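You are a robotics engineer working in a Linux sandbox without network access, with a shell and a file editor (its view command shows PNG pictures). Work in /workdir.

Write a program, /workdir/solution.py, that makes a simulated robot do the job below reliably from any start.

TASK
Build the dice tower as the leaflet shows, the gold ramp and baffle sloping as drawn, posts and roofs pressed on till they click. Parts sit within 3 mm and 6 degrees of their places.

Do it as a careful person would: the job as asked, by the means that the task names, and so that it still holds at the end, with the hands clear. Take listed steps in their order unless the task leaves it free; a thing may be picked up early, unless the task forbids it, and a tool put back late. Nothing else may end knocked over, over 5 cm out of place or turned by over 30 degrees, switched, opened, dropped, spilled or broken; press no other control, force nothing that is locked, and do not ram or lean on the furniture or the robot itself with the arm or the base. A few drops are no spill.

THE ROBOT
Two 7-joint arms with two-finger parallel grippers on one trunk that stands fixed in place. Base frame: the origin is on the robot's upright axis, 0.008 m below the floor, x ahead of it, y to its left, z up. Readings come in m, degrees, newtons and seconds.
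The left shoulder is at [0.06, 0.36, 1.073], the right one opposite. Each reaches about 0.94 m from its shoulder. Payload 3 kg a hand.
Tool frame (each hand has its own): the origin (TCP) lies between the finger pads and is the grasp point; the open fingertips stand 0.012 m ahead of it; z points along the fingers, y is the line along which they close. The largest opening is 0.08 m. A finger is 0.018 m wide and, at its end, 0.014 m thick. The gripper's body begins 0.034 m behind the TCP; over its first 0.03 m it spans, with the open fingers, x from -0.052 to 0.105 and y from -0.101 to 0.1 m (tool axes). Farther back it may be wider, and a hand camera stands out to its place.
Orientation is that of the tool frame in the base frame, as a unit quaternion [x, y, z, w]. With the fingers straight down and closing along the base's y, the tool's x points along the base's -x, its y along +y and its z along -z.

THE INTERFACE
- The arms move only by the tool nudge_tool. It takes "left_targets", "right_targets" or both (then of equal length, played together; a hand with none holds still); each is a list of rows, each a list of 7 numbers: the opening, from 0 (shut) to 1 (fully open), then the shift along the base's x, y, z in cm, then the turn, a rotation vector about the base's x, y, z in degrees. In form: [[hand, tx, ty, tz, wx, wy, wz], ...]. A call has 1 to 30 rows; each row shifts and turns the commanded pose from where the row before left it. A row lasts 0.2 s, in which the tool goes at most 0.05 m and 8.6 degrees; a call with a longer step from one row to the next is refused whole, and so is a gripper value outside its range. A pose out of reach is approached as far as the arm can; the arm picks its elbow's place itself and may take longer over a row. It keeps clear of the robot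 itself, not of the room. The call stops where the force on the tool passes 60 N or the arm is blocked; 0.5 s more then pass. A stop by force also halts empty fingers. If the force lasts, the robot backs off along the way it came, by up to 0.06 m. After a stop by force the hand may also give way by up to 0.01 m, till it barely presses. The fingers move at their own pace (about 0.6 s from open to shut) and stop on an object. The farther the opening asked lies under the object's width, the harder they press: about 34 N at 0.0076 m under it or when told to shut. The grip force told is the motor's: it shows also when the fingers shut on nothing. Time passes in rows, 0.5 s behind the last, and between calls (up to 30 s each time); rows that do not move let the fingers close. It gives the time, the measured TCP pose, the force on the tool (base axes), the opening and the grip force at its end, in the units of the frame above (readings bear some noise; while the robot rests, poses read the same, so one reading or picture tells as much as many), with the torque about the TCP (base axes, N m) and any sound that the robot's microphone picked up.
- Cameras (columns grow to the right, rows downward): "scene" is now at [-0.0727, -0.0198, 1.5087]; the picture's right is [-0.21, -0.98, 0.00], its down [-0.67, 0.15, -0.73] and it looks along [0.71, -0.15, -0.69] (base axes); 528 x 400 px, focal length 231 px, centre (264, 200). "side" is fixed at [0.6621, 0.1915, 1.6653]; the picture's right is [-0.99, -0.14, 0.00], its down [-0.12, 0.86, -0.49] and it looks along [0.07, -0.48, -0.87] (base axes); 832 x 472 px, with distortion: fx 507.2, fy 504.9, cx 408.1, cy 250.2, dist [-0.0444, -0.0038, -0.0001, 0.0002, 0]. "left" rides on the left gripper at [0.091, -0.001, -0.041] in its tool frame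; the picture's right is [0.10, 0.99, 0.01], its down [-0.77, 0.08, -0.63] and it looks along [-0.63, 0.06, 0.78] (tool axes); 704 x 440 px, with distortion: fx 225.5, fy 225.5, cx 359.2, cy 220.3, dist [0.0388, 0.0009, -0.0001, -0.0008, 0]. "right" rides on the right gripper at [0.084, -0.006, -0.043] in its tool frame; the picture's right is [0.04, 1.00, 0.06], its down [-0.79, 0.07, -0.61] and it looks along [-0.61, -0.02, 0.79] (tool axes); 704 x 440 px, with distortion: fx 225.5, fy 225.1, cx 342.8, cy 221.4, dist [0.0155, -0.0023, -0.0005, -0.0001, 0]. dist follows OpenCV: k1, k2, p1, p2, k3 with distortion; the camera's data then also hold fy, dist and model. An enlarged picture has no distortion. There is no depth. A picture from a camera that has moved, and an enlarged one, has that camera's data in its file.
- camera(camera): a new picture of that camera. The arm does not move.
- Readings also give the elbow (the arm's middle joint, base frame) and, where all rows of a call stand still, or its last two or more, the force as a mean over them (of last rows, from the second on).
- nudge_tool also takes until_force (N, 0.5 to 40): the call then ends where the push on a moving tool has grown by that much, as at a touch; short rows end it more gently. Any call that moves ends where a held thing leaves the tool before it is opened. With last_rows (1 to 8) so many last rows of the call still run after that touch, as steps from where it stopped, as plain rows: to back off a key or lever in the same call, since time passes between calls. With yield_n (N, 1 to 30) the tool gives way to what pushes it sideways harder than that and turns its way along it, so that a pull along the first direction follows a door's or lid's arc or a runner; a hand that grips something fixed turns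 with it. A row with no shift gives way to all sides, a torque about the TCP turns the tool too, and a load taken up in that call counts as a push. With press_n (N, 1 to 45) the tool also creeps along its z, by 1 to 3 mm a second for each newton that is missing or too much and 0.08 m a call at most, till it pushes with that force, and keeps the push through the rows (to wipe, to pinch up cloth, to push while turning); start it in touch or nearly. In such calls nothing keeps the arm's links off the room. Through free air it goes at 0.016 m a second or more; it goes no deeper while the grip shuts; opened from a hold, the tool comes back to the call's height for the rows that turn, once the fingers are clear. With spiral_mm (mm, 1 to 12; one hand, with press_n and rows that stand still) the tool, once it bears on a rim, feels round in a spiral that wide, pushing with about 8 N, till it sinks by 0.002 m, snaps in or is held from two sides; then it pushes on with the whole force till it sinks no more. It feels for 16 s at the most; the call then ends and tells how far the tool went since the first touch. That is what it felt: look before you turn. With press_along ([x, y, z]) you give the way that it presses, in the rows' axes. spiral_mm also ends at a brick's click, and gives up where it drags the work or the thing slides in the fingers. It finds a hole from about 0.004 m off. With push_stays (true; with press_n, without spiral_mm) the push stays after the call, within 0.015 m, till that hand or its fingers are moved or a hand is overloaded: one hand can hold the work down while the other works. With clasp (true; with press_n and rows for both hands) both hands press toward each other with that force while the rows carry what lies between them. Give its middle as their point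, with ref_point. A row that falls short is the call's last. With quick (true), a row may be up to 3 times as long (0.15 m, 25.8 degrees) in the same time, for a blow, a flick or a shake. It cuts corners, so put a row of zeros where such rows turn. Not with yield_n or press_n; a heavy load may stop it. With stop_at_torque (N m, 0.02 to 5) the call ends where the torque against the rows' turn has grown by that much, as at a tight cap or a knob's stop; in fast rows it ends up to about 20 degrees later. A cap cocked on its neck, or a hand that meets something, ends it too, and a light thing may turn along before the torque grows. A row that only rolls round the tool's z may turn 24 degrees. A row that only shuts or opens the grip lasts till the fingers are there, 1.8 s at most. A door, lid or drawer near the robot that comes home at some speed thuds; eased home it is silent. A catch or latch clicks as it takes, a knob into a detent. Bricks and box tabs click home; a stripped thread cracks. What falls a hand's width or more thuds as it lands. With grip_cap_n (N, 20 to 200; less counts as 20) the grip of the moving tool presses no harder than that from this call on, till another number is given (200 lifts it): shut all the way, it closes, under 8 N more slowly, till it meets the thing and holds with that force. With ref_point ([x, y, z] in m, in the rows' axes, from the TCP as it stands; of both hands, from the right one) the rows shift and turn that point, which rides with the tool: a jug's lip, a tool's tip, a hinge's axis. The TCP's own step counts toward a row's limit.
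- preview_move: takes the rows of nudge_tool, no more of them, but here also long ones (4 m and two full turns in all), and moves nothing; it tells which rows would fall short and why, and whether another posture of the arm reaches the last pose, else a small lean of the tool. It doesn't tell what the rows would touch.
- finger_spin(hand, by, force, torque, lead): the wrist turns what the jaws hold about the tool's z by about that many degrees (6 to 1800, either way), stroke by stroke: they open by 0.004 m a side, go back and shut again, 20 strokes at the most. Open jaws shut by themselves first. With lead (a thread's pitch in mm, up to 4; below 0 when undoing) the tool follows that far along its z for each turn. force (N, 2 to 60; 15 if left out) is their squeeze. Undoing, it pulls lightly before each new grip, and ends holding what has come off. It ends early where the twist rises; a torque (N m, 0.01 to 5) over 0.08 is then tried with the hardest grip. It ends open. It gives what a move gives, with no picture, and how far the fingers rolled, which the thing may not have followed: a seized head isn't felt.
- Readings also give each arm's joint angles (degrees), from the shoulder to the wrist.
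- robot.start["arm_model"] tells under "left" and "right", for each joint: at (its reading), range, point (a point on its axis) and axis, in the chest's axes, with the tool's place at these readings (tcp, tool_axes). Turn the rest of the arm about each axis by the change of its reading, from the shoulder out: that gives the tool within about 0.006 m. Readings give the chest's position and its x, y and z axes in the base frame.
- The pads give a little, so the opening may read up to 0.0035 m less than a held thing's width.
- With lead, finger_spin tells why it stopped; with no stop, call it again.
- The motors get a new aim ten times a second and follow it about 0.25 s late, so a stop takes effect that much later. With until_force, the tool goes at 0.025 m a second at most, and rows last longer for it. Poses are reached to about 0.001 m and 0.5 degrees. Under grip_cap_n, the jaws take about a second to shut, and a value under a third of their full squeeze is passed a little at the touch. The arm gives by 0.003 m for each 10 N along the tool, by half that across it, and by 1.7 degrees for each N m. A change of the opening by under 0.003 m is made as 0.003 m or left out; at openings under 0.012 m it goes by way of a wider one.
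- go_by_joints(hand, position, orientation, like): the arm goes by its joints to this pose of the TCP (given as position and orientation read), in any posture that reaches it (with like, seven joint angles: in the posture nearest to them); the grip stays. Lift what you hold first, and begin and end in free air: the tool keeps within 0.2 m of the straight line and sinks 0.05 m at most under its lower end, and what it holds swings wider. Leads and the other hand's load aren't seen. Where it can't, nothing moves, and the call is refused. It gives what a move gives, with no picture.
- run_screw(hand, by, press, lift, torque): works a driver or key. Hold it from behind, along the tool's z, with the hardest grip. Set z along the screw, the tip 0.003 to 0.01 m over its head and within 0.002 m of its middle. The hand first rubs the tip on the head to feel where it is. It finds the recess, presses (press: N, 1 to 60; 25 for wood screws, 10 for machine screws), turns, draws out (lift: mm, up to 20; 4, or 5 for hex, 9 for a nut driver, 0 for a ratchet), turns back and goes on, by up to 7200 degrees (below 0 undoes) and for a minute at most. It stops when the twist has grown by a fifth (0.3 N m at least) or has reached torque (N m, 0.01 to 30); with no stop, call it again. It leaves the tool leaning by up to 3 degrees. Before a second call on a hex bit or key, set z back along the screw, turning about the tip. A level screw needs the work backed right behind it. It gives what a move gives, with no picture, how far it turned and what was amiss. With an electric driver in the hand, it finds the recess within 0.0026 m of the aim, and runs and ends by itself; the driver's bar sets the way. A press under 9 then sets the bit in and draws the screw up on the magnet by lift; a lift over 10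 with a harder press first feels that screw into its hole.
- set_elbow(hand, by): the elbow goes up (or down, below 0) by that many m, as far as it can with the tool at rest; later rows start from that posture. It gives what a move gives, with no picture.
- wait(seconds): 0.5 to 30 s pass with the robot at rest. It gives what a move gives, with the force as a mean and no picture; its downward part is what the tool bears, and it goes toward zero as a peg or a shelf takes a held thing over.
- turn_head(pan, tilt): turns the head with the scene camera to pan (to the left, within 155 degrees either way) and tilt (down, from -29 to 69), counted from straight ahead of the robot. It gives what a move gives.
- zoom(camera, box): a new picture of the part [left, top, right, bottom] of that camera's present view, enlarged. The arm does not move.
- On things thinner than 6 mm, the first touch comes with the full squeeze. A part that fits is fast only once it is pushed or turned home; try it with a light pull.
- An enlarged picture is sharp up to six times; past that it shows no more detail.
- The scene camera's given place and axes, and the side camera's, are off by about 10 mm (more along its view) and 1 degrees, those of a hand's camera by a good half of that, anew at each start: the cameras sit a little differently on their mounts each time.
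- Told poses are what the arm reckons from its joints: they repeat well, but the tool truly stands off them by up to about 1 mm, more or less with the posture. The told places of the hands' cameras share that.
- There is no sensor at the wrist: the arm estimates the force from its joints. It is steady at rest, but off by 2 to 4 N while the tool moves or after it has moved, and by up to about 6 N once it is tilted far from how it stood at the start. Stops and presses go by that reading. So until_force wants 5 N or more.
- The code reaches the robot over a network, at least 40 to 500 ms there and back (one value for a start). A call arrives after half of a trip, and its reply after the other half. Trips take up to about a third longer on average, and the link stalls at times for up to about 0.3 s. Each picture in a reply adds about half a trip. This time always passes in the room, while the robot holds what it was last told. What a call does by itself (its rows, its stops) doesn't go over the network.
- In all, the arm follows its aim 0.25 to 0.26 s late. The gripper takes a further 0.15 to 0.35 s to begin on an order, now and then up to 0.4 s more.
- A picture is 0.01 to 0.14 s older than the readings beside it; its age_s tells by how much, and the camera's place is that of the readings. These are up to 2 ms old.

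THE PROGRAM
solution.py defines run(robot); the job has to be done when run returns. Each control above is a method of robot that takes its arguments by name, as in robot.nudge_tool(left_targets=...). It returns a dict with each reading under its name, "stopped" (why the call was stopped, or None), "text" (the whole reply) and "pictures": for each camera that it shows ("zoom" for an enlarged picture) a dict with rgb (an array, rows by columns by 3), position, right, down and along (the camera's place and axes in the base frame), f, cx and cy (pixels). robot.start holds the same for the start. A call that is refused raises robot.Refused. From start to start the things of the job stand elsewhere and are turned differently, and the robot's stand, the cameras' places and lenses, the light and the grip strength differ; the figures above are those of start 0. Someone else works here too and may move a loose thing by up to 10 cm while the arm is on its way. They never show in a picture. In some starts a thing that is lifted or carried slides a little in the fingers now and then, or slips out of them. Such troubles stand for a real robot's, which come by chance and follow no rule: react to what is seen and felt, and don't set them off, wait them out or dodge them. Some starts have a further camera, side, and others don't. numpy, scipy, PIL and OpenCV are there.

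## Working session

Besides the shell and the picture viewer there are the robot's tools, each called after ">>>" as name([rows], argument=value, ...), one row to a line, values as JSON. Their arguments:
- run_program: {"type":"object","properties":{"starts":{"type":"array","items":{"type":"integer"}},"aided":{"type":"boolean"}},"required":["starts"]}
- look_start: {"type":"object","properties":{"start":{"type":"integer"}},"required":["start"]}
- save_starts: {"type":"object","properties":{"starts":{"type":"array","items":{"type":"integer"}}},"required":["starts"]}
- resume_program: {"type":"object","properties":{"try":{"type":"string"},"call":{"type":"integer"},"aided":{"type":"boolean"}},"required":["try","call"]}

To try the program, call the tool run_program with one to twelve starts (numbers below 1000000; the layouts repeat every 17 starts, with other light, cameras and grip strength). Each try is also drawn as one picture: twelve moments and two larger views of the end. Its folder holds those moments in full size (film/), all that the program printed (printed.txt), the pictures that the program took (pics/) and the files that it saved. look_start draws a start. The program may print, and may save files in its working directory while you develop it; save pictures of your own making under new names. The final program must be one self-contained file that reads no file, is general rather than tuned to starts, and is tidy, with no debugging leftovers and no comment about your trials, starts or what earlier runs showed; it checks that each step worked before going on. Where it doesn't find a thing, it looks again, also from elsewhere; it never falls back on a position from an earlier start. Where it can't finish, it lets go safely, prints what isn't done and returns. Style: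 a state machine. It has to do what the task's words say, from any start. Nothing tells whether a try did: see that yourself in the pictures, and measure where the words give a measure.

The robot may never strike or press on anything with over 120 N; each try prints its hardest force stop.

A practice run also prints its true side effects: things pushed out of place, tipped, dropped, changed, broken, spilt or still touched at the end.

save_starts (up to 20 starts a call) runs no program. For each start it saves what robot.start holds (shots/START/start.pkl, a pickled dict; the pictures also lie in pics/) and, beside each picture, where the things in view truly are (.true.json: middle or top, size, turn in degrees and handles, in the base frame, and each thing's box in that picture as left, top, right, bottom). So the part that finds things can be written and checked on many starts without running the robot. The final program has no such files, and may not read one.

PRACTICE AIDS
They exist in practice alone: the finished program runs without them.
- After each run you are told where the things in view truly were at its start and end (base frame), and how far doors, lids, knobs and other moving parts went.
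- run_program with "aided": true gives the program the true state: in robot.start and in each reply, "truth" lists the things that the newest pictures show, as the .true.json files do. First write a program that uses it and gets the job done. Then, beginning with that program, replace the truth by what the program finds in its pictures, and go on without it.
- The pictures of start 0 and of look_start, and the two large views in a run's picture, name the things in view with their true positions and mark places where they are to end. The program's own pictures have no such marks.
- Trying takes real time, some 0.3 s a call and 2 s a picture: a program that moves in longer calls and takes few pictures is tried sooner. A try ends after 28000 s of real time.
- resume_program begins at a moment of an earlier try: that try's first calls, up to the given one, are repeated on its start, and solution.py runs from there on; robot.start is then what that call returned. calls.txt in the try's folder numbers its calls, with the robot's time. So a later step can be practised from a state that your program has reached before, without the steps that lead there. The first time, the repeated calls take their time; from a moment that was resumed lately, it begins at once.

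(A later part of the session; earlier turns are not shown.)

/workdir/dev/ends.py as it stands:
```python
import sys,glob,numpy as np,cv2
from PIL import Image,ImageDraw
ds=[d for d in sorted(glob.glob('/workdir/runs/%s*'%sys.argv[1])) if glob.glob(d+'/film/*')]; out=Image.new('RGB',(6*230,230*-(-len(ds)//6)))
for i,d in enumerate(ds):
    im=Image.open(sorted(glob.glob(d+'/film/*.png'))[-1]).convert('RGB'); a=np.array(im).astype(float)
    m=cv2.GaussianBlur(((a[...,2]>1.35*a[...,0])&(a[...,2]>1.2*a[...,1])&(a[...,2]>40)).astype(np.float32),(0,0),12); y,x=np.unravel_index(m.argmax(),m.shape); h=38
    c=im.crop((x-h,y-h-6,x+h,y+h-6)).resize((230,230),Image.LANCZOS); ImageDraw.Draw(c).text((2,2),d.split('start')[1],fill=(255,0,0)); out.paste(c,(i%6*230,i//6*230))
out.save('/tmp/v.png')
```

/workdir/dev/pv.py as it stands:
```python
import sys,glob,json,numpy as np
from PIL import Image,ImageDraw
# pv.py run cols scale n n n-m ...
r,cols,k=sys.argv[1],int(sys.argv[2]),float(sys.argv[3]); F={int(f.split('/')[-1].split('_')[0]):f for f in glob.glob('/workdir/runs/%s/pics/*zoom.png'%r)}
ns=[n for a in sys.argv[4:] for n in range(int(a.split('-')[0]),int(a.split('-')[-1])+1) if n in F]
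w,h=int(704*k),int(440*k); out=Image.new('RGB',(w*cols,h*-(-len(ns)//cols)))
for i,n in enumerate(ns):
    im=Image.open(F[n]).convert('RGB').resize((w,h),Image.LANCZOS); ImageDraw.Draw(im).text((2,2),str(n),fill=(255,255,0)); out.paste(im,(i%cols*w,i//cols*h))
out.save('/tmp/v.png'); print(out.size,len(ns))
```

>>> run_program(starts=[5025,5026,5027,5028,5029,5030,5031,5032,5033,5035])

```text
start 5025: the program ran to its end; ended at 1400 s after 639 calls; force stops 0; side effects: none; picture: runs/053_start5025/film.png
truly, at the start (base frame, m): tower courtyard middle [0.729, -0.05, 0.752], turned -83.0 degrees; dice ramp middle [0.943, 0.299, 0.753], turned -127.0 degrees; gate wall middle [0.748, 0.16, 0.765], turned -84.0 degrees; window wall middle [0.789, 0.164, 0.765], turned -84.0 degrees; plain wall middle [0.707, 0.156, 0.765], turned -84.0 degrees; window wall middle [0.794, -0.308, 0.765], turned -84.0 degrees; plain wall middle [0.83, 0.168, 0.765], turned -84.0 degrees; window wall middle [0.835, -0.304, 0.765], turned -84.0 degrees; plain wall middle [0.753, -0.312, 0.765], turned -84.0 degrees; window wall middle [0.876, -0.3, 0.765], turned -84.0 degrees; dice baffle middle [0.644, 0.322, 0.752], turned -51.0 degrees; battlement crown middle [0.823, -0.439, 0.747], turned -105.0 degrees; grooved post middle [0.717, 0.056, 0.802], turned -84.0 degrees; grooved post middle [0.758, 0.06, 0.802], turned -84.0 degrees; grooved post middle [0.799, 0.064, 0.802], turned -84.0 degrees; grooved post middle [0.84, 0.068, 0.802], turned -84.0 degrees
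truly, at the end (base frame, m): tower courtyard middle [0.624, -0.068, 0.752], turned 7.0 degrees; dice ramp middle [0.619, -0.026, 0.764], turned 7.0 degrees; gate wall middle [0.623, -0.062, 0.776], turned 7.0 degrees; window wall middle [0.654, -0.022, 0.827], turned -83.0 degrees; plain wall middle [0.654, -0.021, 0.776], turned -83.0 degrees; window wall middle [0.623, -0.061, 0.827], turned -173.0 degrees; plain wall middle [0.584, -0.031, 0.776], turned -83.0 degrees; window wall middle [0.583, -0.03, 0.827], turned -83.0 degrees; plain wall middle [0.614, 0.01, 0.776], turned -173.0 degrees; window wall middle [0.614, 0.009, 0.827], turned 7.0 degrees; dice baffle middle [0.619, -0.025, 0.813], turned 7.0 degrees; battlement crown middle [0.618, -0.026, 0.86], turned -83.0 degrees; grooved post middle [0.658, -0.057, 0.804], turned -173.0 degrees; grooved post middle [0.649, 0.014, 0.804], turned -173.0 degrees; grooved post middle [0.579, 0.005, 0.804], turned -173.0 degrees; grooved post middle [0.588, -0.066, 0.804], turned -173.0 degrees

start 5026: the program ran to its end; ended at 1687 s after 731 calls; force stops 0; side effects: none; picture: runs/053_start5026/film.png
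truly, at the start (base frame, m): tower courtyard middle [0.754, -0.109, 0.76], turned -65.0 degrees; dice ramp middle [0.874, -0.228, 0.761], turned -114.0 degrees; gate wall middle [0.851, -0.365, 0.773], turned -89.0 degrees; window wall middle [0.726, -0.368, 0.773], turned -89.0 degrees; plain wall middle [0.757, 0.103, 0.773], turned -89.0 degrees; window wall middle [0.768, -0.367, 0.773], turned -89.0 degrees; plain wall middle [0.799, 0.104, 0.773], turned -89.0 degrees; window wall middle [0.84, 0.105, 0.773], turned -89.0 degrees; plain wall middle [0.715, 0.102, 0.773], turned -89.0 degrees; window wall middle [0.809, -0.366, 0.773], turned -89.0 degrees; dice baffle middle [0.652, 0.246, 0.76], turned -65.0 degrees; battlement crown middle [0.81, -0.53, 0.755], turned -115.0 degrees; grooved post middle [0.718, 0.002, 0.811], turned -89.0 degrees; grooved post middle [0.759, 0.003, 0.811], turned -89.0 degrees; grooved post middle [0.801, 0.004, 0.811], turned -89.0 degrees; grooved post middle [0.843, 0.005, 0.811], turned -89.0 degrees
truly, at the end (base frame, m): tower courtyard middle [0.624, -0.099, 0.76], turned -5.0 degrees; dice ramp middle [0.628, -0.057, 0.772], turned -5.0 degrees; gate wall middle [0.625, -0.092, 0.785], turned 175.0 degrees; window wall middle [0.617, -0.123, 0.76], turned 179.0 degrees; plain wall middle [0.631, -0.021, 0.785], turned -5.0 degrees; window wall middle [0.624, -0.093, 0.836], turned 175.0 degrees; plain wall middle [0.592, -0.054, 0.785], turned -95.0 degrees; window wall middle [0.631, -0.021, 0.836], turned 175.0 degrees; plain wall middle [0.664, -0.061, 0.785], turned -95.0 degrees; window wall middle [0.592, -0.054, 0.836], turned -95.0 degrees; dice baffle middle [0.628, -0.057, 0.823], turned -5.0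 degrees; battlement crown middle [0.81, -0.53, 0.755], turned -115.0 degrees; grooved post middle [0.595, -0.018, 0.813], turned -6.0 degrees; grooved post middle [0.66, -0.096, 0.813], turned 175.0 degrees; grooved post middle [0.667, -0.024, 0.813], turned 175.0 degrees; grooved post middle [0.589, -0.089, 0.813], turned -5.0 degrees
Setback: the ramp has been moved.
Setback: the fingers do not hold the window wall.
Setback: the hands find no way to fit the window wall.
Setback: the hands find no way to fit the window wall.
Setback: the hands find no way to fit the window wall.
The tower is not finished: the hands find no way to fit the window wall. Not fitted: window wall, crown, roof, roof, roof, roof.

start 5027: the program ran to its end; ended at 1270 s after 662 calls; force stops 0; side effects: none; picture: runs/053_start5027/film.png
truly, at the start (base frame, m): tower courtyard middle [0.828, -0.161, 0.749], turned -83.0 degrees; dice ramp middle [0.911, 0.165, 0.75], turned -76.0 degrees; gate wall middle [0.791, -0.403, 0.762], turned -91.0 degrees; window wall middle [0.708, -0.401, 0.762], turned -91.0 degrees; plain wall middle [0.833, -0.404, 0.762], turned 89.0 degrees; window wall middle [0.75, -0.402, 0.762], turned -91.0 degrees; plain wall middle [0.761, 0.068, 0.762], turned -91.0 degrees; window wall middle [0.844, 0.066, 0.762], turned -91.0 degrees; plain wall middle [0.72, 0.069, 0.762], turned -91.0 degrees; window wall middle [0.803, 0.067, 0.762], turned 89.0 degrees; dice baffle middle [0.72, 0.211, 0.749], turned -129.0 degrees; battlement crown middle [0.63, -0.521, 0.744], turned -96.0 degrees; grooved post middle [0.717, -0.031, 0.799], turned -91.0 degrees; grooved post middle [0.759, -0.032, 0.799], turned -91.0 degrees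; grooved post middle [0.8, -0.033, 0.799], turned -91.0 degrees; grooved post middle [0.842, -0.034, 0.799], turned -91.0 degrees
truly, at the end (base frame, m): tower courtyard middle [0.615, -0.055, 0.749], turned 179.0 degrees; dice ramp middle [0.615, -0.097, 0.761], turned 179.0 degrees; gate wall middle [0.615, -0.062, 0.773], turned 179.0 degrees; window wall middle [0.579, -0.098, 0.824], turned -91.0 degrees; plain wall middle [0.615, -0.133, 0.773], turned -1.0 degrees; window wall middle [0.615, -0.134, 0.824], turned 179.0 degrees; plain wall middle [0.651, -0.098, 0.773], turned -91.0 degrees; window wall middle [0.615, -0.061, 0.824], turned 179.0 degrees; plain wall middle [0.579, -0.097, 0.773], turned -91.0 degrees; window wall middle [0.651, -0.098, 0.824], turned 89.0 degrees; dice baffle middle [0.615, -0.097, 0.811], turned 179.0 degrees; battlement crown middle [0.615, -0.098, 0.858], turned -1.0 degrees; grooved post middle [0.579, -0.061, 0.801], turned -1.0 degrees; grooved post middle [0.578, -0.133, 0.801], turned -1.0 degrees; grooved post middle [0.651, -0.062, 0.801], turned -1.0 degrees; grooved post middle [0.65, -0.134, 0.801], turned -1.0 degrees

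start 5028: the program ran to its end; ended at 2023 s after 875 calls; force stops 0; side effects: none; picture: runs/053_start5028/film.png
truly, at the start (base frame, m): tower courtyard middle [0.684, -0.159, 0.76], turned -95.0 degrees; dice ramp middle [0.84, 0.163, 0.761], turned -73.0 degrees; gate wall middle [0.816, -0.425, 0.773], turned 88.0 degrees; window wall middle [0.692, -0.421, 0.773], turned -92.0 degrees; plain wall middle [0.79, 0.046, 0.773], turned -92.0 degrees; window wall middle [0.749, 0.047, 0.773], turned -92.0 degrees; plain wall middle [0.734, -0.423, 0.773], turned -92.0 degrees; window wall middle [0.775, -0.424, 0.773], turned -92.0 degrees; plain wall middle [0.832, 0.044, 0.773], turned -92.0 degrees; window wall middle [0.708, 0.048, 0.773], turned 88.0 degrees; dice baffle middle [0.607, 0.11, 0.76], turned -117.0 degrees; battlement crown middle [0.637, -0.606, 0.755], turned -111.0 degrees; grooved post middle [0.705, -0.052, 0.81], turned -92.0 degrees; grooved post middle [0.746, -0.053, 0.81], turned -92.0 degrees; grooved post middle [0.787, -0.054, 0.81], turned -92.0 degrees; grooved post middle [0.828, -0.056, 0.81], turned -92.0 degrees
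truly, at the end (base frame, m): tower courtyard middle [0.643, -0.127, 0.76], turned 84.0 degrees; dice ramp middle [0.601, -0.123, 0.772], turned 84.0 degrees; gate wall middle [0.636, -0.127, 0.785], turned 84.0 degrees; window wall middle [0.604, -0.087, 0.835], turned 174.0 degrees; plain wall middle [0.566, -0.119, 0.785], turned -96.0 degrees; window wall middle [0.565, -0.12, 0.835], turned -96.0 degrees; plain wall middle [0.597, -0.158, 0.785], turned 174.0 degrees; window wall middle [0.597, -0.158, 0.835], turned 174.0 degrees; plain wall middle [0.604, -0.088, 0.785], turned -6.0 degrees; window wall middle [0.636, -0.126, 0.835], turned 84.0 degrees; dice baffle middle [0.601, -0.124, 0.822], turned 84.0 degrees; battlement crown middle [0.601, -0.123, 0.868], turned -6.0 degrees; grooved post middle [0.632, -0.162, 0.812], turned -96.0 degrees; grooved post middle [0.562, -0.155, 0.812], turned -6.0 degrees; grooved post middle [0.569, -0.084, 0.812], turned -6.0 degrees; grooved post middle [0.64, -0.091, 0.812], turned 174.0 degrees
Setback: the fingers do not hold the ramp.
Setback: the fingers do not hold the post.

start 5029: the program ran to its end; ended at 1193 s after 623 calls; force stops 0; side effects: none; picture: runs/053_start5029/film.png
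truly, at the start (base frame, m): tower courtyard middle [0.784, -0.204, 0.751], turned -78.0 degrees; dice ramp middle [0.784, 0.087, 0.752], turned -53.0 degrees; gate wall middle [0.847, -0.004, 0.764], turned 84.0 degrees; window wall middle [0.671, -0.458, 0.764], turned -96.0 degrees; plain wall middle [0.797, -0.472, 0.764], turned 84.0 degrees; window wall middle [0.713, -0.463, 0.764], turned -96.0 degrees; plain wall middle [0.755, -0.467, 0.764], turned 84.0 degrees; window wall middle [0.805, 0.0, 0.764], turned 84.0 degrees; plain wall middle [0.721, 0.009, 0.764], turned 84.0 degrees; window wall middle [0.763, 0.005, 0.764], turned 84.0 degrees; dice baffle middle [0.647, 0.121, 0.751], turned -87.0 degrees; battlement crown middle [0.704, -0.59, 0.746], turned -116.0 degrees; grooved post middle [0.71, -0.09, 0.802], turned -96.0 degrees; grooved post middle [0.752, -0.095, 0.802], turned -96.0 degrees; grooved post middle [0.794, -0.099, 0.802], turned -96.0 degrees; grooved post middle [0.836, -0.104, 0.802], turned -96.0 degrees
truly, at the end (base frame, m): tower courtyard middle [0.609, -0.075, 0.751], turned 169.0 degrees; dice ramp middle [0.602, -0.118, 0.763], turned 170.0 degrees; gate wall middle [0.609, -0.082, 0.776], turned 169.0 degrees; window wall middle [0.595, -0.153, 0.828], turned 169.0 degrees; plain wall middle [0.638, -0.124, 0.776], turned 79.0 degrees; window wall middle [0.638, -0.124, 0.828], turned -101.0 degrees; plain wall middle [0.595, -0.153, 0.776], turned -10.0 degrees; window wall middle [0.608, -0.081, 0.828], turned -11.0 degrees; plain wall middle [0.566, -0.11, 0.776], turned 79.0 degrees; window wall middle [0.566, -0.11, 0.828], turned 79.0 degrees; dice baffle middle [0.602, -0.117, 0.814], turned 170.0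 degrees; battlement crown middle [0.602, -0.118, 0.862], turned -101.0 degrees; grooved post middle [0.559, -0.146, 0.804], turned -101.0 degrees; grooved post middle [0.644, -0.088, 0.804], turned -11.0 degrees; grooved post middle [0.572, -0.075, 0.804], turned -11.0 degrees; grooved post middle [0.631, -0.16, 0.804], turned -11.0 degrees

start 5030: the program ran to its end; ended at 1124 s after 658 calls; force stops 0; side effects: none; picture: runs/053_start5030/film.png
truly, at the start (base frame, m): tower courtyard middle [0.824, -0.145, 0.764], turned -125.0 degrees; dice ramp middle [0.888, 0.175, 0.765], turned -70.0 degrees; gate wall middle [0.865, 0.081, 0.778], turned -91.0 degrees; window wall middle [0.728, -0.387, 0.778], turned -91.0 degrees; plain wall middle [0.779, 0.082, 0.778], turned -91.0 degrees; window wall middle [0.771, -0.388, 0.778], turned -91.0 degrees; plain wall middle [0.822, 0.081, 0.778], turned -91.0 degrees; window wall middle [0.736, 0.083, 0.778], turned 89.0 degrees; plain wall middle [0.814, -0.389, 0.778], turned 89.0 degrees; window wall middle [0.857, -0.389, 0.778], turned -91.0 degrees; dice baffle middle [0.695, 0.194, 0.764], turned -77.0 degrees; battlement crown middle [0.696, -0.53, 0.758], turned -91.0 degrees; grooved post middle [0.734, -0.017, 0.816], turned -91.0 degrees; grooved post middle [0.777, -0.018, 0.816], turned -91.0 degrees; grooved post middle [0.82, -0.019, 0.816], turned -91.0 degrees; grooved post middle [0.863, -0.019, 0.816], turned -91.0 degrees
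truly, at the end (base frame, m): tower courtyard middle [0.638, -0.011, 0.764], turned 175.0 degrees; dice ramp middle [0.634, -0.055, 0.777], turned 176.0 degrees; gate wall middle [0.637, -0.017, 0.789], turned -4.0 degrees; window wall middle [0.598, -0.052, 0.842], turned -94.0 degrees; plain wall middle [0.598, -0.052, 0.789], turned -95.0 degrees; window wall middle [0.672, -0.058, 0.842], turned -95.0 degrees; plain wall middle [0.672, -0.058, 0.789], turned -95.0 degrees; window wall middle [0.638, -0.018, 0.842], turned 176.0 degrees; plain wall middle [0.631, -0.092, 0.789], turned -5.0 degrees; window wall middle [0.632, -0.092, 0.842], turned 176.0 degrees; dice baffle middle [0.635, -0.054, 0.828], turned 175.0 degrees; battlement crown middle [0.634, -0.054, 0.877], turned -5.0 degrees; grooved post middle [0.6, -0.015, 0.818], turned -5.0 degrees; grooved post middle [0.674, -0.021, 0.818], turned -5.0 degrees; grooved post middle [0.594, -0.089, 0.818], turned 175.0 degrees; grooved post middle [0.668, -0.095, 0.818], turned -5.0 degrees

start 5031: the program ran to its end; ended at 1777 s after 745 calls; force stops 0; side effects: none; picture: runs/053_start5031/film.png
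truly, at the start (base frame, m): tower courtyard middle [0.716, -0.285, 0.76], turned -101.0 degrees; dice ramp middle [0.899, 0.089, 0.761], turned -83.0 degrees; gate wall middle [0.722, -0.055, 0.773], turned -100.0 degrees; window wall middle [0.637, -0.518, 0.773], turned -100.0 degrees; plain wall middle [0.762, -0.062, 0.773], turned -100.0 degrees; window wall middle [0.718, -0.532, 0.773], turned -100.0 degrees; plain wall middle [0.678, -0.525, 0.773], turned 80.0 degrees; window wall middle [0.802, -0.07, 0.773], turned 80.0 degrees; plain wall middle [0.758, -0.539, 0.773], turned 80.0 degrees; window wall middle [0.842, -0.077, 0.773], turned 80.0 degrees; dice baffle middle [0.722, 0.049, 0.76], turned -132.0 degrees; battlement crown middle [0.74, -0.69, 0.755], turned -78.0 degrees; grooved post middle [0.704, -0.154, 0.81], turned -100.0 degrees; grooved post middle [0.744, -0.161, 0.81], turned -100.0 degrees; grooved post middle [0.784, -0.168, 0.81], turned -100.0 degrees; grooved post middle [0.824, -0.175, 0.81], turned -100.0 degrees
truly, at the end (base frame, m): tower courtyard middle [0.592, -0.14, 0.76], turned 171.0 degrees; dice ramp middle [0.585, -0.182, 0.772], turned 170.0 degrees; gate wall middle [0.591, -0.147, 0.784], turned 171.0 degrees; window wall middle [0.58, -0.216, 0.835], turned 171.0 degrees; plain wall middle [0.62, -0.187, 0.784], turned -99.0 degrees; window wall middle [0.62, -0.187, 0.835], turned -99.0 degrees; plain wall middle [0.551, -0.176, 0.784], turned 81.0 degrees; window wall middle [0.551, -0.176, 0.835], turned 81.0 degrees; plain wall middle [0.58, -0.216, 0.784], turned 171.0 degrees; window wall middle [0.591, -0.146, 0.834], turned 171.0 degrees; dice baffle middle [0.586, -0.182, 0.822], turned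 171.0 degrees; battlement crown middle [0.586, -0.182, 0.867], turned -9.0 degrees; grooved post middle [0.626, -0.153, 0.812], turned -99.0 degrees; grooved post middle [0.614, -0.222, 0.812], turned -9.0 degrees; grooved post middle [0.545, -0.211, 0.812], turned -99.0 degrees; grooved post middle [0.556, -0.141, 0.812], turned -9.0 degrees
Setback: the fingers do not hold the post.

start 5032: the program ran to its end; ended at 1110 s after 624 calls; force stops 0; side effects: none; picture: runs/053_start5032/film.png
truly, at the start (base frame, m): tower courtyard middle [0.769, -0.309, 0.762], turned -90.0 degrees; dice ramp middle [0.793, -0.009, 0.763], turned -112.0 degrees; gate wall middle [0.699, -0.572, 0.776], turned 76.0 degrees; window wall middle [0.616, -0.551, 0.776], turned -104.0 degrees; plain wall middle [0.658, -0.561, 0.776], turned -104.0 degrees; window wall middle [0.729, -0.095, 0.776], turned -104.0 degrees; plain wall middle [0.741, -0.582, 0.776], turned -104.0 degrees; window wall middle [0.771, -0.105, 0.776], turned 76.0 degrees; plain wall middle [0.854, -0.126, 0.776], turned -104.0 degrees; window wall middle [0.813, -0.115, 0.776], turned -104.0 degrees; dice baffle middle [0.705, 0.052, 0.762], turned -115.0 degrees; battlement crown middle [0.697, -0.77, 0.757], turned -121.0 degrees; grooved post middle [0.705, -0.192, 0.814], turned -104.0 degrees; grooved post middle [0.747, -0.202, 0.814], turned -104.0 degrees; grooved post middle [0.789, -0.212, 0.814], turned -104.0 degrees; grooved post middle [0.83, -0.223, 0.814], turned -104.0 degrees
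truly, at the end (base frame, m): tower courtyard middle [0.693, -0.321, 0.762], turned -113.0 degrees; dice ramp middle [0.734, -0.339, 0.775], turned -113.0 degrees; gate wall middle [0.7, -0.324, 0.787], turned 66.0 degrees; window wall middle [0.768, -0.353, 0.84], turned -114.0 degrees; plain wall middle [0.719, -0.373, 0.788], turned 156.0 degrees; window wall middle [0.719, -0.373, 0.84], turned 156.0 degrees; plain wall middle [0.768, -0.353, 0.788], turned -114.0 degrees; window wall middle [0.749, -0.304, 0.84], turned -23.0 degrees; plain wall middle [0.749, -0.304, 0.788], turned 156.0 degrees; window wall middle [0.7, -0.324, 0.84], turned -114.0 degrees; dice baffle middle [0.733, -0.338, 0.827], turned -114.0 degrees; battlement crown middle [0.733, -0.338, 0.875], turned -114.0 degrees; grooved post middle [0.753, -0.387, 0.816], turned -113.0 degrees; grooved post middle [0.685, -0.358, 0.816], turned -23.0 degrees; grooved post middle [0.782, -0.319, 0.816], turned -24.0 degrees; grooved post middle [0.714, -0.29, 0.816], turned -23.0 degrees

start 5033: the program ran to its end; ended at 1198 s after 638 calls; force stops 0; side effects: none; picture: runs/053_start5033/film.png
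truly, at the start (base frame, m): tower courtyard middle [0.784, -0.042, 0.75], turned -90.0 degrees; dice ramp middle [0.862, 0.29, 0.751], turned -48.0 degrees; gate wall middle [0.778, 0.162, 0.764], turned 96.0 degrees; window wall middle [0.735, 0.158, 0.764], turned 96.0 degrees; plain wall middle [0.738, -0.314, 0.764], turned 96.0 degrees; window wall middle [0.821, 0.166, 0.764], turned 96.0 degrees; plain wall middle [0.693, 0.154, 0.764], turned 96.0 degrees; window wall middle [0.823, -0.306, 0.764], turned -84.0 degrees; plain wall middle [0.781, -0.31, 0.764], turned 96.0 degrees; window wall middle [0.866, -0.301, 0.764], turned -84.0 degrees; dice baffle middle [0.662, 0.271, 0.75], turned -49.0 degrees; battlement crown middle [0.779, -0.455, 0.745], turned -98.0 degrees; grooved post middle [0.702, 0.054, 0.802], turned -84.0 degrees; grooved post middle [0.745, 0.059, 0.802], turned -84.0 degrees; grooved post middle [0.788, 0.063, 0.802], turned -84.0 degrees; grooved post middle [0.83, 0.067, 0.802], turned -84.0 degrees
truly, at the end (base frame, m): tower courtyard middle [0.615, -0.047, 0.75], turned 7.0 degrees; dice ramp middle [0.61, -0.004, 0.763], turned 7.0 degrees; gate wall middle [0.614, -0.04, 0.775], turned -173.0 degrees; window wall middle [0.647, 0.001, 0.828], turned 97.0 degrees; plain wall middle [0.606, 0.034, 0.775], turned 7.0 degrees; window wall middle [0.573, -0.008, 0.828], turned 97.0 degrees; plain wall middle [0.647, 0.001, 0.775], turned 97.0 degrees; window wall middle [0.615, -0.04, 0.828], turned -173.0 degrees; plain wall middle [0.574, -0.007, 0.775], turned 97.0 degrees; window wall middle [0.606, 0.033, 0.828], turned 7.0 degrees; dice baffle middle [0.61, -0.003, 0.814], turned 7.0 degrees; battlement crown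 middle [0.61, -0.003, 0.863], turned 6.0 degrees; grooved post middle [0.643, 0.038, 0.804], turned -84.0 degrees; grooved post middle [0.651, -0.036, 0.804], turned -173.0 degrees; grooved post middle [0.578, -0.044, 0.804], turned -174.0 degrees; grooved post middle [0.569, 0.029, 0.804], turned -173.0 degrees

start 5035: the program ran to its end; ended at 1279 s after 694 calls; force stops 0; side effects: none; picture: runs/053_start5035/film.png
truly, at the start (base frame, m): tower courtyard middle [0.828, -0.184, 0.749], turned -131.0 degrees; dice ramp middle [0.783, 0.135, 0.75], turned -86.0 degrees; gate wall middle [0.814, 0.046, 0.762], turned -91.0 degrees; window wall middle [0.855, 0.045, 0.762], turned -91.0 degrees; plain wall middle [0.773, 0.047, 0.762], turned -91.0 degrees; window wall middle [0.762, -0.423, 0.762], turned -91.0 degrees; plain wall middle [0.721, -0.422, 0.762], turned -91.0 degrees; window wall middle [0.803, -0.424, 0.762], turned -91.0 degrees; plain wall middle [0.732, 0.048, 0.762], turned -91.0 degrees; window wall middle [0.844, -0.425, 0.762], turned -91.0 degrees; dice baffle middle [0.637, 0.152, 0.749], turned -101.0 degrees; battlement crown middle [0.731, -0.574, 0.743], turned -107.0 degrees; grooved post middle [0.73, -0.052, 0.798], turned -91.0 degrees; grooved post middle [0.771, -0.053, 0.798], turned -91.0 degrees; grooved post middle [0.812, -0.054, 0.798], turned -91.0 degrees; grooved post middle [0.853, -0.055, 0.798], turned -91.0 degrees
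truly, at the end (base frame, m): tower courtyard middle [0.622, -0.068, 0.749], turned 177.0 degrees; dice ramp middle [0.619, -0.11, 0.761], turned 176.0 degrees; gate wall middle [0.621, -0.074, 0.773], turned 177.0 degrees; window wall middle [0.621, -0.074, 0.823], turned 177.0 degrees; plain wall middle [0.617, -0.145, 0.773], turned -3.0 degrees; window wall middle [0.584, -0.108, 0.823], turned -94.0 degrees; plain wall middle [0.655, -0.112, 0.773], turned -94.0 degrees; window wall middle [0.617, -0.145, 0.823], turned 176.0 degrees; plain wall middle [0.584, -0.108, 0.773], turned -93.0 degrees; window wall middle [0.655, -0.112, 0.823], turned -94.0 degrees; dice baffle middle [0.62, -0.11, 0.81], turned 177.0 degrees; battlement crown middle [0.619, -0.11, 0.856], turned -3.0 degrees; grooved post middle [0.586, -0.072, 0.8], turned -3.0 degrees; grooved post middle [0.582, -0.143, 0.8], turned -3.0 degrees; grooved post middle [0.656, -0.077, 0.8], turned -3.0 degrees; grooved post middle [0.652, -0.147, 0.8], turned -3.0 degrees
Setback: the courtyard has been moved.
```

```bash
cd /workdir && python3 dev/ends.py '05[23]' && cp /tmp/v.png /tmp/v1.png; L=$(ls runs/053_start5026/pics | grep png | sed 's/_.*//' | sort -n | tail -1); echo $L; python3 dev/pv.py 053_start5026 7 0.28 $((L-85))-$L
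```

```text
784
(1379, 492) 25
```

View /tmp/v1.png

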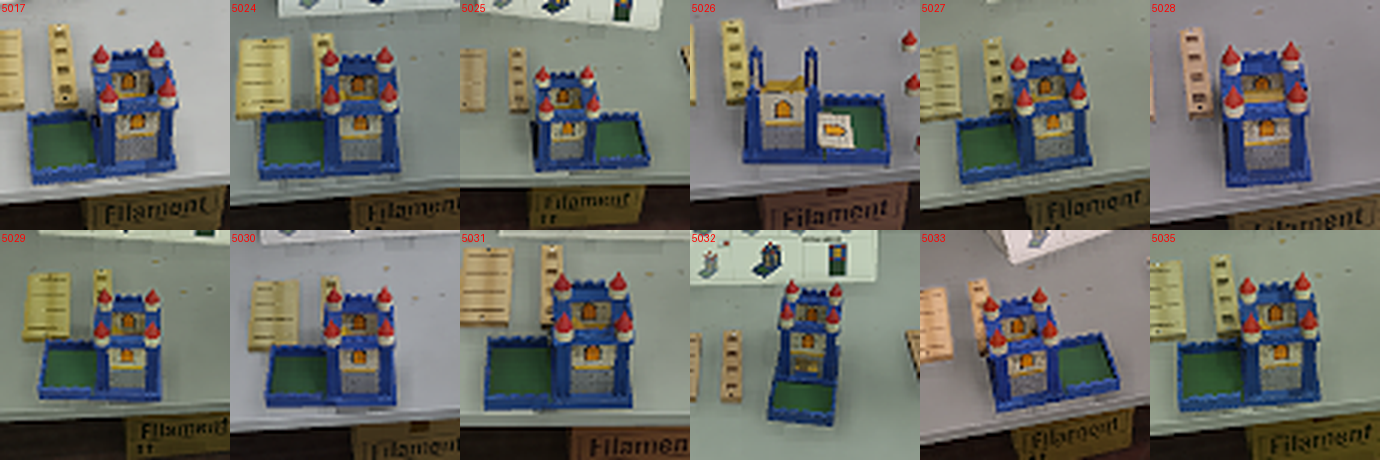

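View /tmp/v.png

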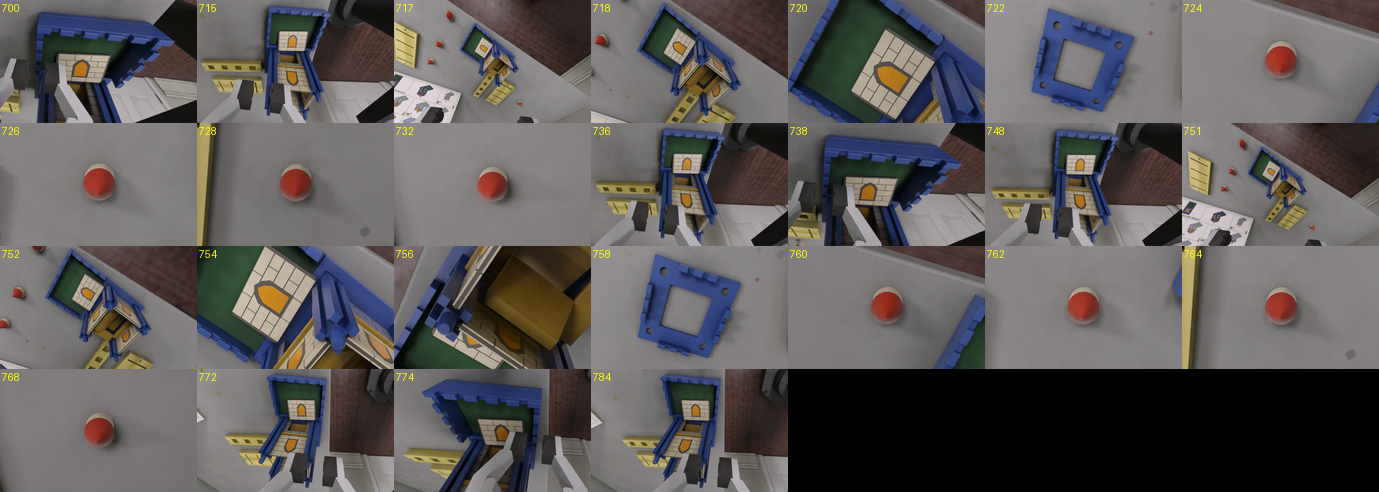

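```bash
cd /workdir && sed -n 1,300p src/70_planner.py; cat dev/t_rescue.py; cat dev/resume.sh
```

```text
# ---------------------------------------------------------------- planning

CRAMPED = np.array([np.inf, 8, 2, 0])
BLOCKED = 500.0
NEIGHBOURHOOD = 330.0


@dataclass
class Move:
    """A thing's way to a goal, which for a seat lies in the courtyard's frame.

    With a path the thing is slid through those poses. Without an arm there is no direct way.
    """
    cost: float
    thing: Thing
    seat: Seat = None
    arm: Arm = None
    grip: Grip = None
    goal: np.ndarray = None
    path: list = None


def cost_of(moves):
    return sum(move.cost for move in moves)


def between_pads(shape, tools, opening):
    """A shape's middle and width along the closing line, for tools that are given in its frame.

    Each comes four times: for the pads as they stand, a little to either side and a little drawn back.
    """
    starts = carry(tools, grid(np.linspace(-11, 11, 10), [0], [*np.arange(-5, 11, 2.5), 12])).reshape(-1, 10, 8, 3)
    ends = np.full((2, *starts.shape[:-1]), -99.0)
    for planes in shape.planes:
        enter, leave = chord(planes, starts, tools[:, None, None, :3, 1])
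        ends = np.where(enter.clip(-opening / 2) < leave.clip(max=opening / 2), np.maximum(ends, [-enter, leave]), ends)
    windows = ends[:, :, 1:-1], ends[:, :, :-2], ends[:, :, 2:], ends[:, :, 1:-1, :-2]
    left, right = np.stack([window.max((2, 3)) for window in windows], -1)
    return (right - left) / 2, right + left


def descent(tool):
    """The way from a grip to one millimetre higher, with the fingers sliding along their faces."""
    closing = tool[:3, 1]
    return (UP - closing * closing[2]) / (1 - closing[2] ** 2)


class Planner:
    """Chooses arms, grips and seats for the things on a table. With anyhow, rescue grips and all rests count too."""

    def __init__(self, arms, table, anyhow=False):
        self.arms, self.table, self.anyhow = arms, table, anyhow

    def terrain(self, without=(), extra=()):
        return Terrain(self.table.all_but(*without) + list(extra), self.table.level)

    def efforts(self, tools, opening, terrain, lift, slide=0.0):
        """For each arm, what it costs to bring the hand down to these poses from so much higher."""
        costs = np.array([np.where(arm.strain(shift(z=lift) @ tools) < np.inf, arm.strain(tools), np.inf)
                          for arm in self.arms])
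        for arm, row in zip(self.arms, costs):
            rises = terrain.rises(arm, tools[row < np.inf], opening)
            row[row < np.inf] += CRAMPED[(rises <= slide).sum(1)] + (rises * (rises <= slide)).max(1) / 40
        for miss in self.table.misses:
            costs += 200 * (length(carry(tools, FINGER.corners) - carry(miss, FINGER.corners)).max(-1) < 8)
        return costs

    def holds(self, kind, pose, terrain, slide=0.0):
        """What it costs to hold a part in this pose, for each arm, grip and turn of the part."""
        tools = pose @ kind.tools
        tools[[grip.shallow for grip in kind.grips], :, 2, 3] += 3
        lift = self.table.ceiling - carry(pose, kind.shape.corners)[:, 2].min()
        usable = (abs(tools[..., 2, 1]) < 0.5) & (tools[..., 2, 2] < -0.45)
        usable[kind.usual:] &= self.anyhow
        openings = np.array([[grip.opening] for grip in kind.grips])
        costs = np.full((len(self.arms), *usable.shape), np.inf)
        for opening in np.unique(openings):
            chosen = usable & (openings == opening)
            costs[:, chosen] = self.efforts(tools[chosen], opening, terrain, lift, slide)
        return costs + 20 * tools[..., 2, 1] ** 2

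    def join(self, thing, taking, pose, leaving, seat=None):
        """The cheapest move with one grip for both taking a thing and leaving it in this pose."""
        kind = thing.kind
        totals = taking.min(2) + leaving.min(2) + kind.costs
        a, g = np.unravel_index(totals.argmin(), totals.shape)
        if totals[a, g] > BLOCKED:
            return Move(BLOCKED, thing, seat)
        first, last = kind.turns[taking[a, g].argmin()], kind.turns[leaving[a, g].argmin()]
        grip = replace(kind.grips[g], pose=first @ kind.grips[g].pose)
        return Move(totals[a, g], thing, seat, self.arms[a], grip, pose @ last @ inverse(first))

    def seated(self, seat):
        return Thing(seat.kind, self.table.courtyard.pose @ seat.pose, seat)

    def direct(self, thing, taking, seat, terrain):
        """The move straight to a seat, unless a stop on the table seems better."""
        leaving = self.holds(thing.kind, self.seated(seat).pose, terrain, seat.slide)
        by_relay = min(thing.kind.relay + min(taking.min(), 25) + leaving.min(), BLOCKED)
        move = self.join(thing, taking, seat.pose, leaving, seat)
        return move if move.cost < by_relay else Move(by_relay, thing, seat)

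    def step(self, first=None):
        """The moves of the leaflet's current step, for each seat to begin with; the handiest parts go first."""
        seats = self.table.open_seats()
        kind = seats[0].kind
        order, taking = [], {}
        for _ in seats:
            rising = [self.seated(seat) for seat in seats if order]
            left = [thing for thing in self.table.loose(kind) if thing not in order]
            for thing in left:
                taking[thing] = self.holds(kind, thing.pose, self.terrain(order + [thing], rising))
            order.append(first if first in left else min(left, key=lambda thing: taking[thing].min()))

        @functools.cache
        def ways(filled):
            if len(filled) == len(seats):
                return [[]]
            thing = order[len(filled)]
            terrain = self.terrain(order[:len(filled) + 1], map(self.seated, filled))
            return [[self.direct(thing, taking[thing], seat, terrain)] + min(ways(filled | {seat}), key=cost_of)
                    for seat in seats if seat not in filled]

        return ways(frozenset())

    def rehearse(self, site):
        """All the moves that are left, if the courtyard stood at this site."""
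        table, moves = self.table.copy(), []
        table.put_courtyard(site)
        while table.open_seats():
            for move in min(Planner(self.arms, table).step(), key=cost_of):
                move.thing.seat = move.seat
                moves.append(move)
            table.put_courtyard(site)
        return moves

    def spots(self, radius, terrain, keep_free):
        """Roomy places within easy reach, well apart from each other and outside the (middle, radius) circles."""
        table = self.table
        across = carry(inverse(table.front), corners_of(table.things))[:, 1]
        points = carry(table.front, grid(np.arange(radius + 20, 300, 10),
                                         np.arange(across.min(), across.max(), 10), [0]))
        room = terrain.distances().take(terrain.cells(points)) - radius
        for middle, berth in keep_free:
            room = np.minimum(room, length((points - middle)[:, :2]) - berth - radius)
        reaches = np.array([length((points - arm.shoulder)[:, :2]) for arm in self.arms])
        merit = np.minimum(room, 70) + 20 * (reaches < 740).sum(0)
        chosen = []
        for k in np.argsort(-merit):
            if room[k] > 12 and reaches[:, k].min() < 760 and all(length(points[k] - spot) > 60 for spot in chosen):
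                chosen.append(points[k])
        return chosen[:8 if self.anyhow else 14]

    def stops(self, thing, terrain, keep_free):
        """Yields poses to leave a thing in on the table, with the costs of leaving it so and of taking it again.

        A thing that is let go with a small tilt rights itself.
        """
        kind = thing.kind
        radius = kind.shape.radius if self.anyhow else length(kind.shape.corners[:, :2]).max()
        spots = self.spots(radius, terrain, keep_free)
        for spot, rest in itertools.product(spots, kind.rests if self.anyhow else kind.rests[:1]):
            tilt = tilt_of(rest)
            for yaw in range(0, 360 if tilt > 1 else 360 // len(kind.turns), 30):
                place = shift(*spot) @ turn(z=yaw)
                leaving = self.holds(kind, place @ rest, terrain, 8 * (tilt > 45))
                again = (self.holds(kind, place @ (rest if tilt > 45 else kind.rests[0]), terrain)
                         if tilt > 1 else leaving)
                yield place @ rest, leaving + length((spot - thing.middle)[:2]) / 300 + tilt / 3 * (tilt < 45), again

    def route(self, thing, ends=(), keep_free=()):
        """The first move on a thing's best way to one of the ends, which are seats with what each costs later on.

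        On the way it may be left on the table and gripped anew. With no ends it stays there.
        """
        kind, terrain = thing.kind, self.terrain([thing])
        taking = self.holds(kind, thing.pose, terrain)
        stops = list(self.stops(thing, terrain, keep_free)) if taking.min() < np.inf else []
        finals = [(seat.pose, self.holds(kind, self.seated(seat).pose, terrain, seat.slide) + later, seat)
                  for seat, later in ends]
        goals = finals
        for _ in range(4 if ends else 1):
            onward = np.min([leaving.min(2) for _, leaving, _ in goals] or [0], axis=0) + kind.costs
            goals = finals + [(pose, leaving + kind.relay + (again.min(2) + onward).min(), None)
                              for pose, leaving, again in stops]
        return min((self.join(thing, taking, *goal) for goal in goals), key=lambda move: move.cost,
                   default=Move(BLOCKED, thing))

    def ease(self, kind, pose, terrain):
        return (self.holds(kind, pose, terrain).min(2) + kind.costs).min()

    def straight_ways(self, thing, terrain):
        """Free paths over the table, each with what it costs to go it and to grip the thing at its end."""
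        room, front = terrain.distances(), self.table.front
        foot = carry(thing.pose, thing.kind.shape.points)
        least = np.clip(room.take(terrain.cells(foot)).min() - 1.2, -3, 4)
        for direction in ring(1, 0, sides=20) @ front[:3, :3].T:
            path = [thing.pose]
            for distance in range(10, 270, 10):
                there, path = foot + direction * distance, path + [shift(*direction * distance) @ thing.pose]
                if room.take(terrain.cells(there)).min() <= least or carry(inverse(front), there.mean(0))[0] < 30:
                    break
                if distance % 20 == 0:
                    cost = self.ease(thing.kind, path[-1], terrain)
                    yield cost + distance / 30, path
                    if cost < 1:
                        break

    def winding_ways(self, thing, terrain):
        """The same for paths that may turn, and brush the racks."""
        loose = [other for other in self.table.all_but(thing) if other.kind.grips and not other.rack]
        lattice = Lattice(self, thing, least_room=-3, movable=loose, moving_toll=np.inf, farthest=10)
        middles = lattice.places(thing.kind.shape.middle)
        reach = np.min([length((middles - arm.shoulder)[:, :2]) for arm in self.arms], axis=0)
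        room = np.minimum(terrain.distances().take(terrain.cells(middles)), 40)
        effort = np.where(lattice.way < 650, lattice.way / 100, np.inf)
        for node in lattice.least_of(effort.ravel() + np.maximum(reach - 720, 0) / 10 - room / 2, 12):
            yield self.ease(thing.kind, lattice.pose(node), terrain) + effort[node], lattice.path(node)

    def drag(self, thing):
        """The move in which a fingertip draws a thing that is hard to grip to where that is easier."""
        terrain = self.terrain([thing])
        best, now = Move(BLOCKED, thing), self.ease(thing.kind, thing.pose, terrain)
        if now < 7 or not thing.tops or not (self.anyhow or thing.stands):
            return best
        ways = (self.winding_ways if self.anyhow else self.straight_ways)(thing, terrain)
        ways = sorted((way for way in ways if way[0] < now - 3), key=lambda way: way[0])
        footprint = thing.footprint[:, :2].astype(np.float32)
        for arm, (top, risk) in itertools.product(self.arms, thing.tops):
            grips = inverse(thing.pose) @ [shift(*top - lowest_spot(each)) @ each for each in arm.attitudes(top)]
            for cost, path in ways:
                borne_at = top + 0.7 * (top[2] - self.table.level) * unit(place_of(path[-1]) - place_of(path[0]))
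                if thing.stands and cv2.pointPolygonTest(footprint, borne_at[:2], False) <= 0:
                    continue
                efforts = np.full(len(grips), cost + risk)
                for pose in path:
                    left = efforts < best.cost
                    here = Planner([arm], self.table).efforts(pose @ grips[left], 0, terrain, 120)[0]
                    efforts[left] = np.maximum(efforts[left], cost + risk + here)
                if efforts.min() < best.cost:
                    best = Move(efforts.min(), thing, None, arm, Grip(grips[efforts.argmin()], 0, 0), path[-1], path)
        return best

    def pinches(self, thing, arm, opening, terrain):
        """Poses, with their costs, from which fingers so far open close on a thing without squeezing it out."""
        def measured(tools):
            return between_pads(thing.kind.shape, inverse(thing.pose) @ tools, opening)

        seeds = carry(thing.pose, thing.kind.shape.points)
        seeds = seeds[np.unique((seeds / 14).round(), axis=0, return_index=True)[1]]
        attitudes = arm.attitudes(thing.middle)[::2]
        tools = np.vstack([shift(*seed) @ attitudes[abs(attitudes[:, 2, 1]) < 0.65] for seed in seeds]) @ shift(z=-4)
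        tools = tools[arm.strain(tools) < np.inf]
        middle, width = measured(tools)
        tools[:, :3, 3] += middle[:, :1] * tools[:, :3, 1]
        tools = tools[(width[:, 0] > max(opening - 30, 2)) & (width[:, 0] < opening - 6)]
        tools[:, 2, 3] += terrain.rises(arm, tools, opening)[:, 1] + 0.01
        middle, width = measured(shift(z=-1.5) @ tools)
        taper, skew = (width[:, :1] - width).max(1), abs(middle - middle[:, :1]).max(1)
        sure = (width.min(1) > 2) & (taper < 1.6) & (skew < 4)
        efforts = Planner([arm], self.table).efforts(tools[sure], opening, terrain, 150)[0]
        return zip(efforts + 4 * (taper + skew)[sure], tools[sure])

    def snatch(self, thing):
        """The move that takes a thing by whatever grip there is, and lays it down where there is room."""
        terrain, points = self.terrain([thing]), carry(thing.pose, surface(thing.kind.shape.solids, 3))
        pinches = sorted(((cost, arm, opening, tool) for arm in self.arms for opening in (20, 40, 60, 80)
                          for cost, tool in self.pinches(thing, arm, opening, terrain) if cost < BLOCKED),
                         key=lambda pinch: pinch[0])
        spots = self.spots(thing.kind.shape.radius, terrain, [(thing.middle, 0)])
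        for cost, arm, opening, tool in pinches:
            passing = np.vstack([points - height * descent(tool) for height in range(-2, 50, 4)])
            if any(shape.distance(carry(inverse(pose), passing)).min() < 1
                   for shape, pose in [(BODY, tool), *fingers_at(tool, opening)]):
                continue
            held = inverse(tool) @ thing.pose
            for spot in spots:
                tools = arm.attitudes(spot)
                middles = carry(tools @ held, [thing.kind.shape.middle])[:, 0]
                lowest = carry(tools, np.vstack([carry(held, thing.kind.shape.corners),
                                                 hand_skin(opening)]))[..., 2].min(1)
                tools[:, :3, 3] = spot - np.c_[middles[:, :2], lowest]
                efforts = Planner([arm], self.table).efforts(shift(z=3) @ tools, opening, terrain, 150)[0]
                efforts += middles[:, 2] - lowest
                if efforts.min() < np.inf:
                    grip = Grip(inverse(held), opening - 9, 0, shallow=True, rough=True)
                    return Move(cost, thing, None, arm, grip, tools[efforts.argmin()] @ held)
        return Move(BLOCKED, thing)

    def tow(self, path):
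        """The move that slides the courtyard farthest along a path with one grip."""
        courtyard, tower = self.table.courtyard, self.table.tower
        others = self.terrain(tower)
        costs = np.array([self.holds(courtyard.kind, pose, others)[..., 0] for pose in path])
        costs[0] = self.holds(courtyard.kind, path[0], self.terrain([courtyard]))[..., 0]
        costs = np.maximum.accumulate(costs) + courtyard.kind.costs
        costs[:-1] += 30 + np.arange(len(path) - 1, 0, -1)[:, None, None]
        count, a, g = np.unravel_index(costs.argmin(), costs.shape)
_args=__import__('sys').argv[1:]; __import__('sys').argv[1:]=[]
exec(open('/workdir/dev/t_site.py').read())
C=pickle.load(open('/workdir/dev/cases.pkl','rb'))
def scene(k):
    if '_' in str(k):
        t=table_of(k); x=max(t.loose(*t.kit.parts),key=lambda x:tilt_of(x.pose)); x.stray=True; return t,x
    c=C[int(k)]; first=[x for x in C if x['run']==c['run']][0]
    now=table_from(c['table']); x0=now.things[c['index']]
    M=metas(c['run']); n=max(n for n in M if n<first['views'][0]); t=table_from(M[n]['table'])
    prev=table_from(M[max(n for n in M if n<c['views'][0])]['table']); was=prev.things[c['index']]
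    x=min(t.loose(x0.kind),key=lambda y:length(y.middle-was.middle)); home=x.middle; x.pose,x.rack,x.stray=x0.pose,None,True
    pts=carry(x.pose,x.kind.shape.points); sh=t.kit.courtyard.shape
    if min(sh.distance(carry(inverse(p),pts)).min() for p in (c['site'],t.courtyard.pose))>2: t.put_courtyard(c['site'])
    for r in t.loose(t.kit.roof):
        if r is not x and sh.distance(carry(inverse(t.courtyard.pose),[r.middle]))[0]<15: r.pose=shift(0,-260)@r.pose
    while t.open_seats()[0].kind is not x.kind: t.put_in(t.loose(t.open_seats()[0].kind)[0],t.open_seats()[0])
    for y in sorted(t.loose(x.kind),key=lambda y:y.middle[0]):
        if y is not x and y.middle[0]<home[0]-5:
            t.put_in(y,min(t.open_seats(),key=lambda s:-(t.courtyard.pose@s.pose)[0,3]))
    return t,x
def rescue(t,x,pics=None):
    out=[]; aside=False
    for _ in range(12):
        if x.seat: return out
        t0=time.time(); m=next((m for m in Planner(arms,t).proposals() if m.arm),None)
        if pics is not None: print('  ',m and say(m),'%.0fs'%(time.time()-t0),flush=True); pics.append(topmap(t,k=.5))
        if m is None:
            if aside: break
            aside=True; path=Sites(Planner(arms,t)).path_aside([x]); p=path
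            while len(p)>1:
                m=Planner(arms,t).tow(p); out.append('>aside%d/%.0f'%(len(m.path or []),m.cost))
                if not m.arm: break
                p=p[len(m.path)-1:]; t.put_courtyard(p[0])
            continue
        out.append(('*' if m.thing is x else '')+say(m)[0 if m.thing.kind is not x.kind else 3:]+('' if m.seat else '>drag%d'%len(m.path) if not m.grip.width else '>snatch%.0f'%tilt_of(m.goal) if m.grip.rough else '>%.0f'%tilt_of(m.goal)))
        m.thing.rack=None
        if m.seat: t.put_in(m.thing,m.seat)
        else:
            m.thing.pose=m.goal
            y=m.thing
            if (1<tilt_of(m.goal)<45 or m.grip.rough) and not m.path:
                ax=m.goal[:3,abs(m.goal[2,:3]).argmax()]; ax=ax*np.sign(ax[2]); p=about(y.middle,turn(*unit(np.cross(ax,UP))*np.degrees(np.arccos(min(ax[2],1)))))@m.goal
                if y.kind.name=='roof' and tilt_of(p)>45: p=shift(*y.middle)@turn(z=np.degrees(np.arctan2(p[1,2],p[0,2])))@y.kind.rests[-1]
                y.pose=p; y.pose=shift(z=t.level-y.corners[:,2].min())@p
                if m.grip.rough and not aside:
                    path=Sites(Planner(arms,t)).best_path(); t.put_courtyard(path[-1])
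                    if len(path)>1: out.append('>slide')
    return out+['STUCK']
if _args:
  for k in ([k for k in range(len(C)) if C[k]['ok'] and k%2==int(_args[1])] if _args[:1]==['half'] else _args):
    t,x=scene(k); t0=time.time(); pics=[] if _args[0]!='half' else None
    if tilt_of(x.pose)<3 and _args[0]=='half': continue
    head='%s %s t%.0f h%.0f r%.0f:'%(k,x.kind.name[:2],tilt_of(x.pose),x.middle[2]-t.level,min(length((x.middle-a.shoulder)[:2]) for a in arms))
    print(head,*[s for s in rescue(t,x,pics) if s[0] in '*S' or '>' in s],'%.0fs'%(time.time()-t0),flush=True)
    if pics: pickle.dump(pics,open('/tmp/pics_%s.pkl'%k,'wb'))
#!/bin/bash
# usage: resume.sh run:call:more_parts ...
cd /workdir
python3 - "$@" <<'P' && dev/build.sh /tmp/resume.py dev/run_job.py $EXTRA
import pickle,base64,sys
out=[]
for a in sys.argv[1:]:
    r,n,more=a.split(':'); n=int(n); L=lambda f:pickle.load(open('runs/%s/%s.pkl'%(r,f),'rb')); S=L('states'); T=L('trace')
    d=dict(S[max(k for k in S if k<=n)])
    if n not in S:
        d.update(next(v for v in L('views') if v['n']>n)['table'],n=n,state='recover'); d['arms']=[a[:5]+(True,) for a in d['arms']]
    d['clock']=T[max(k for k in T if k<=n and 'clock' in T[k][3])][3]['clock']; d['parts']=sum(t[2] is not None for t in d['things'])+int(more)
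    out.append(d); print(a,d['state'],d['clock'],d['parts'])
open('/tmp/resume.py','w').write('RESUME=%r\n'%base64.b64encode(pickle.dumps(out)))
P
```

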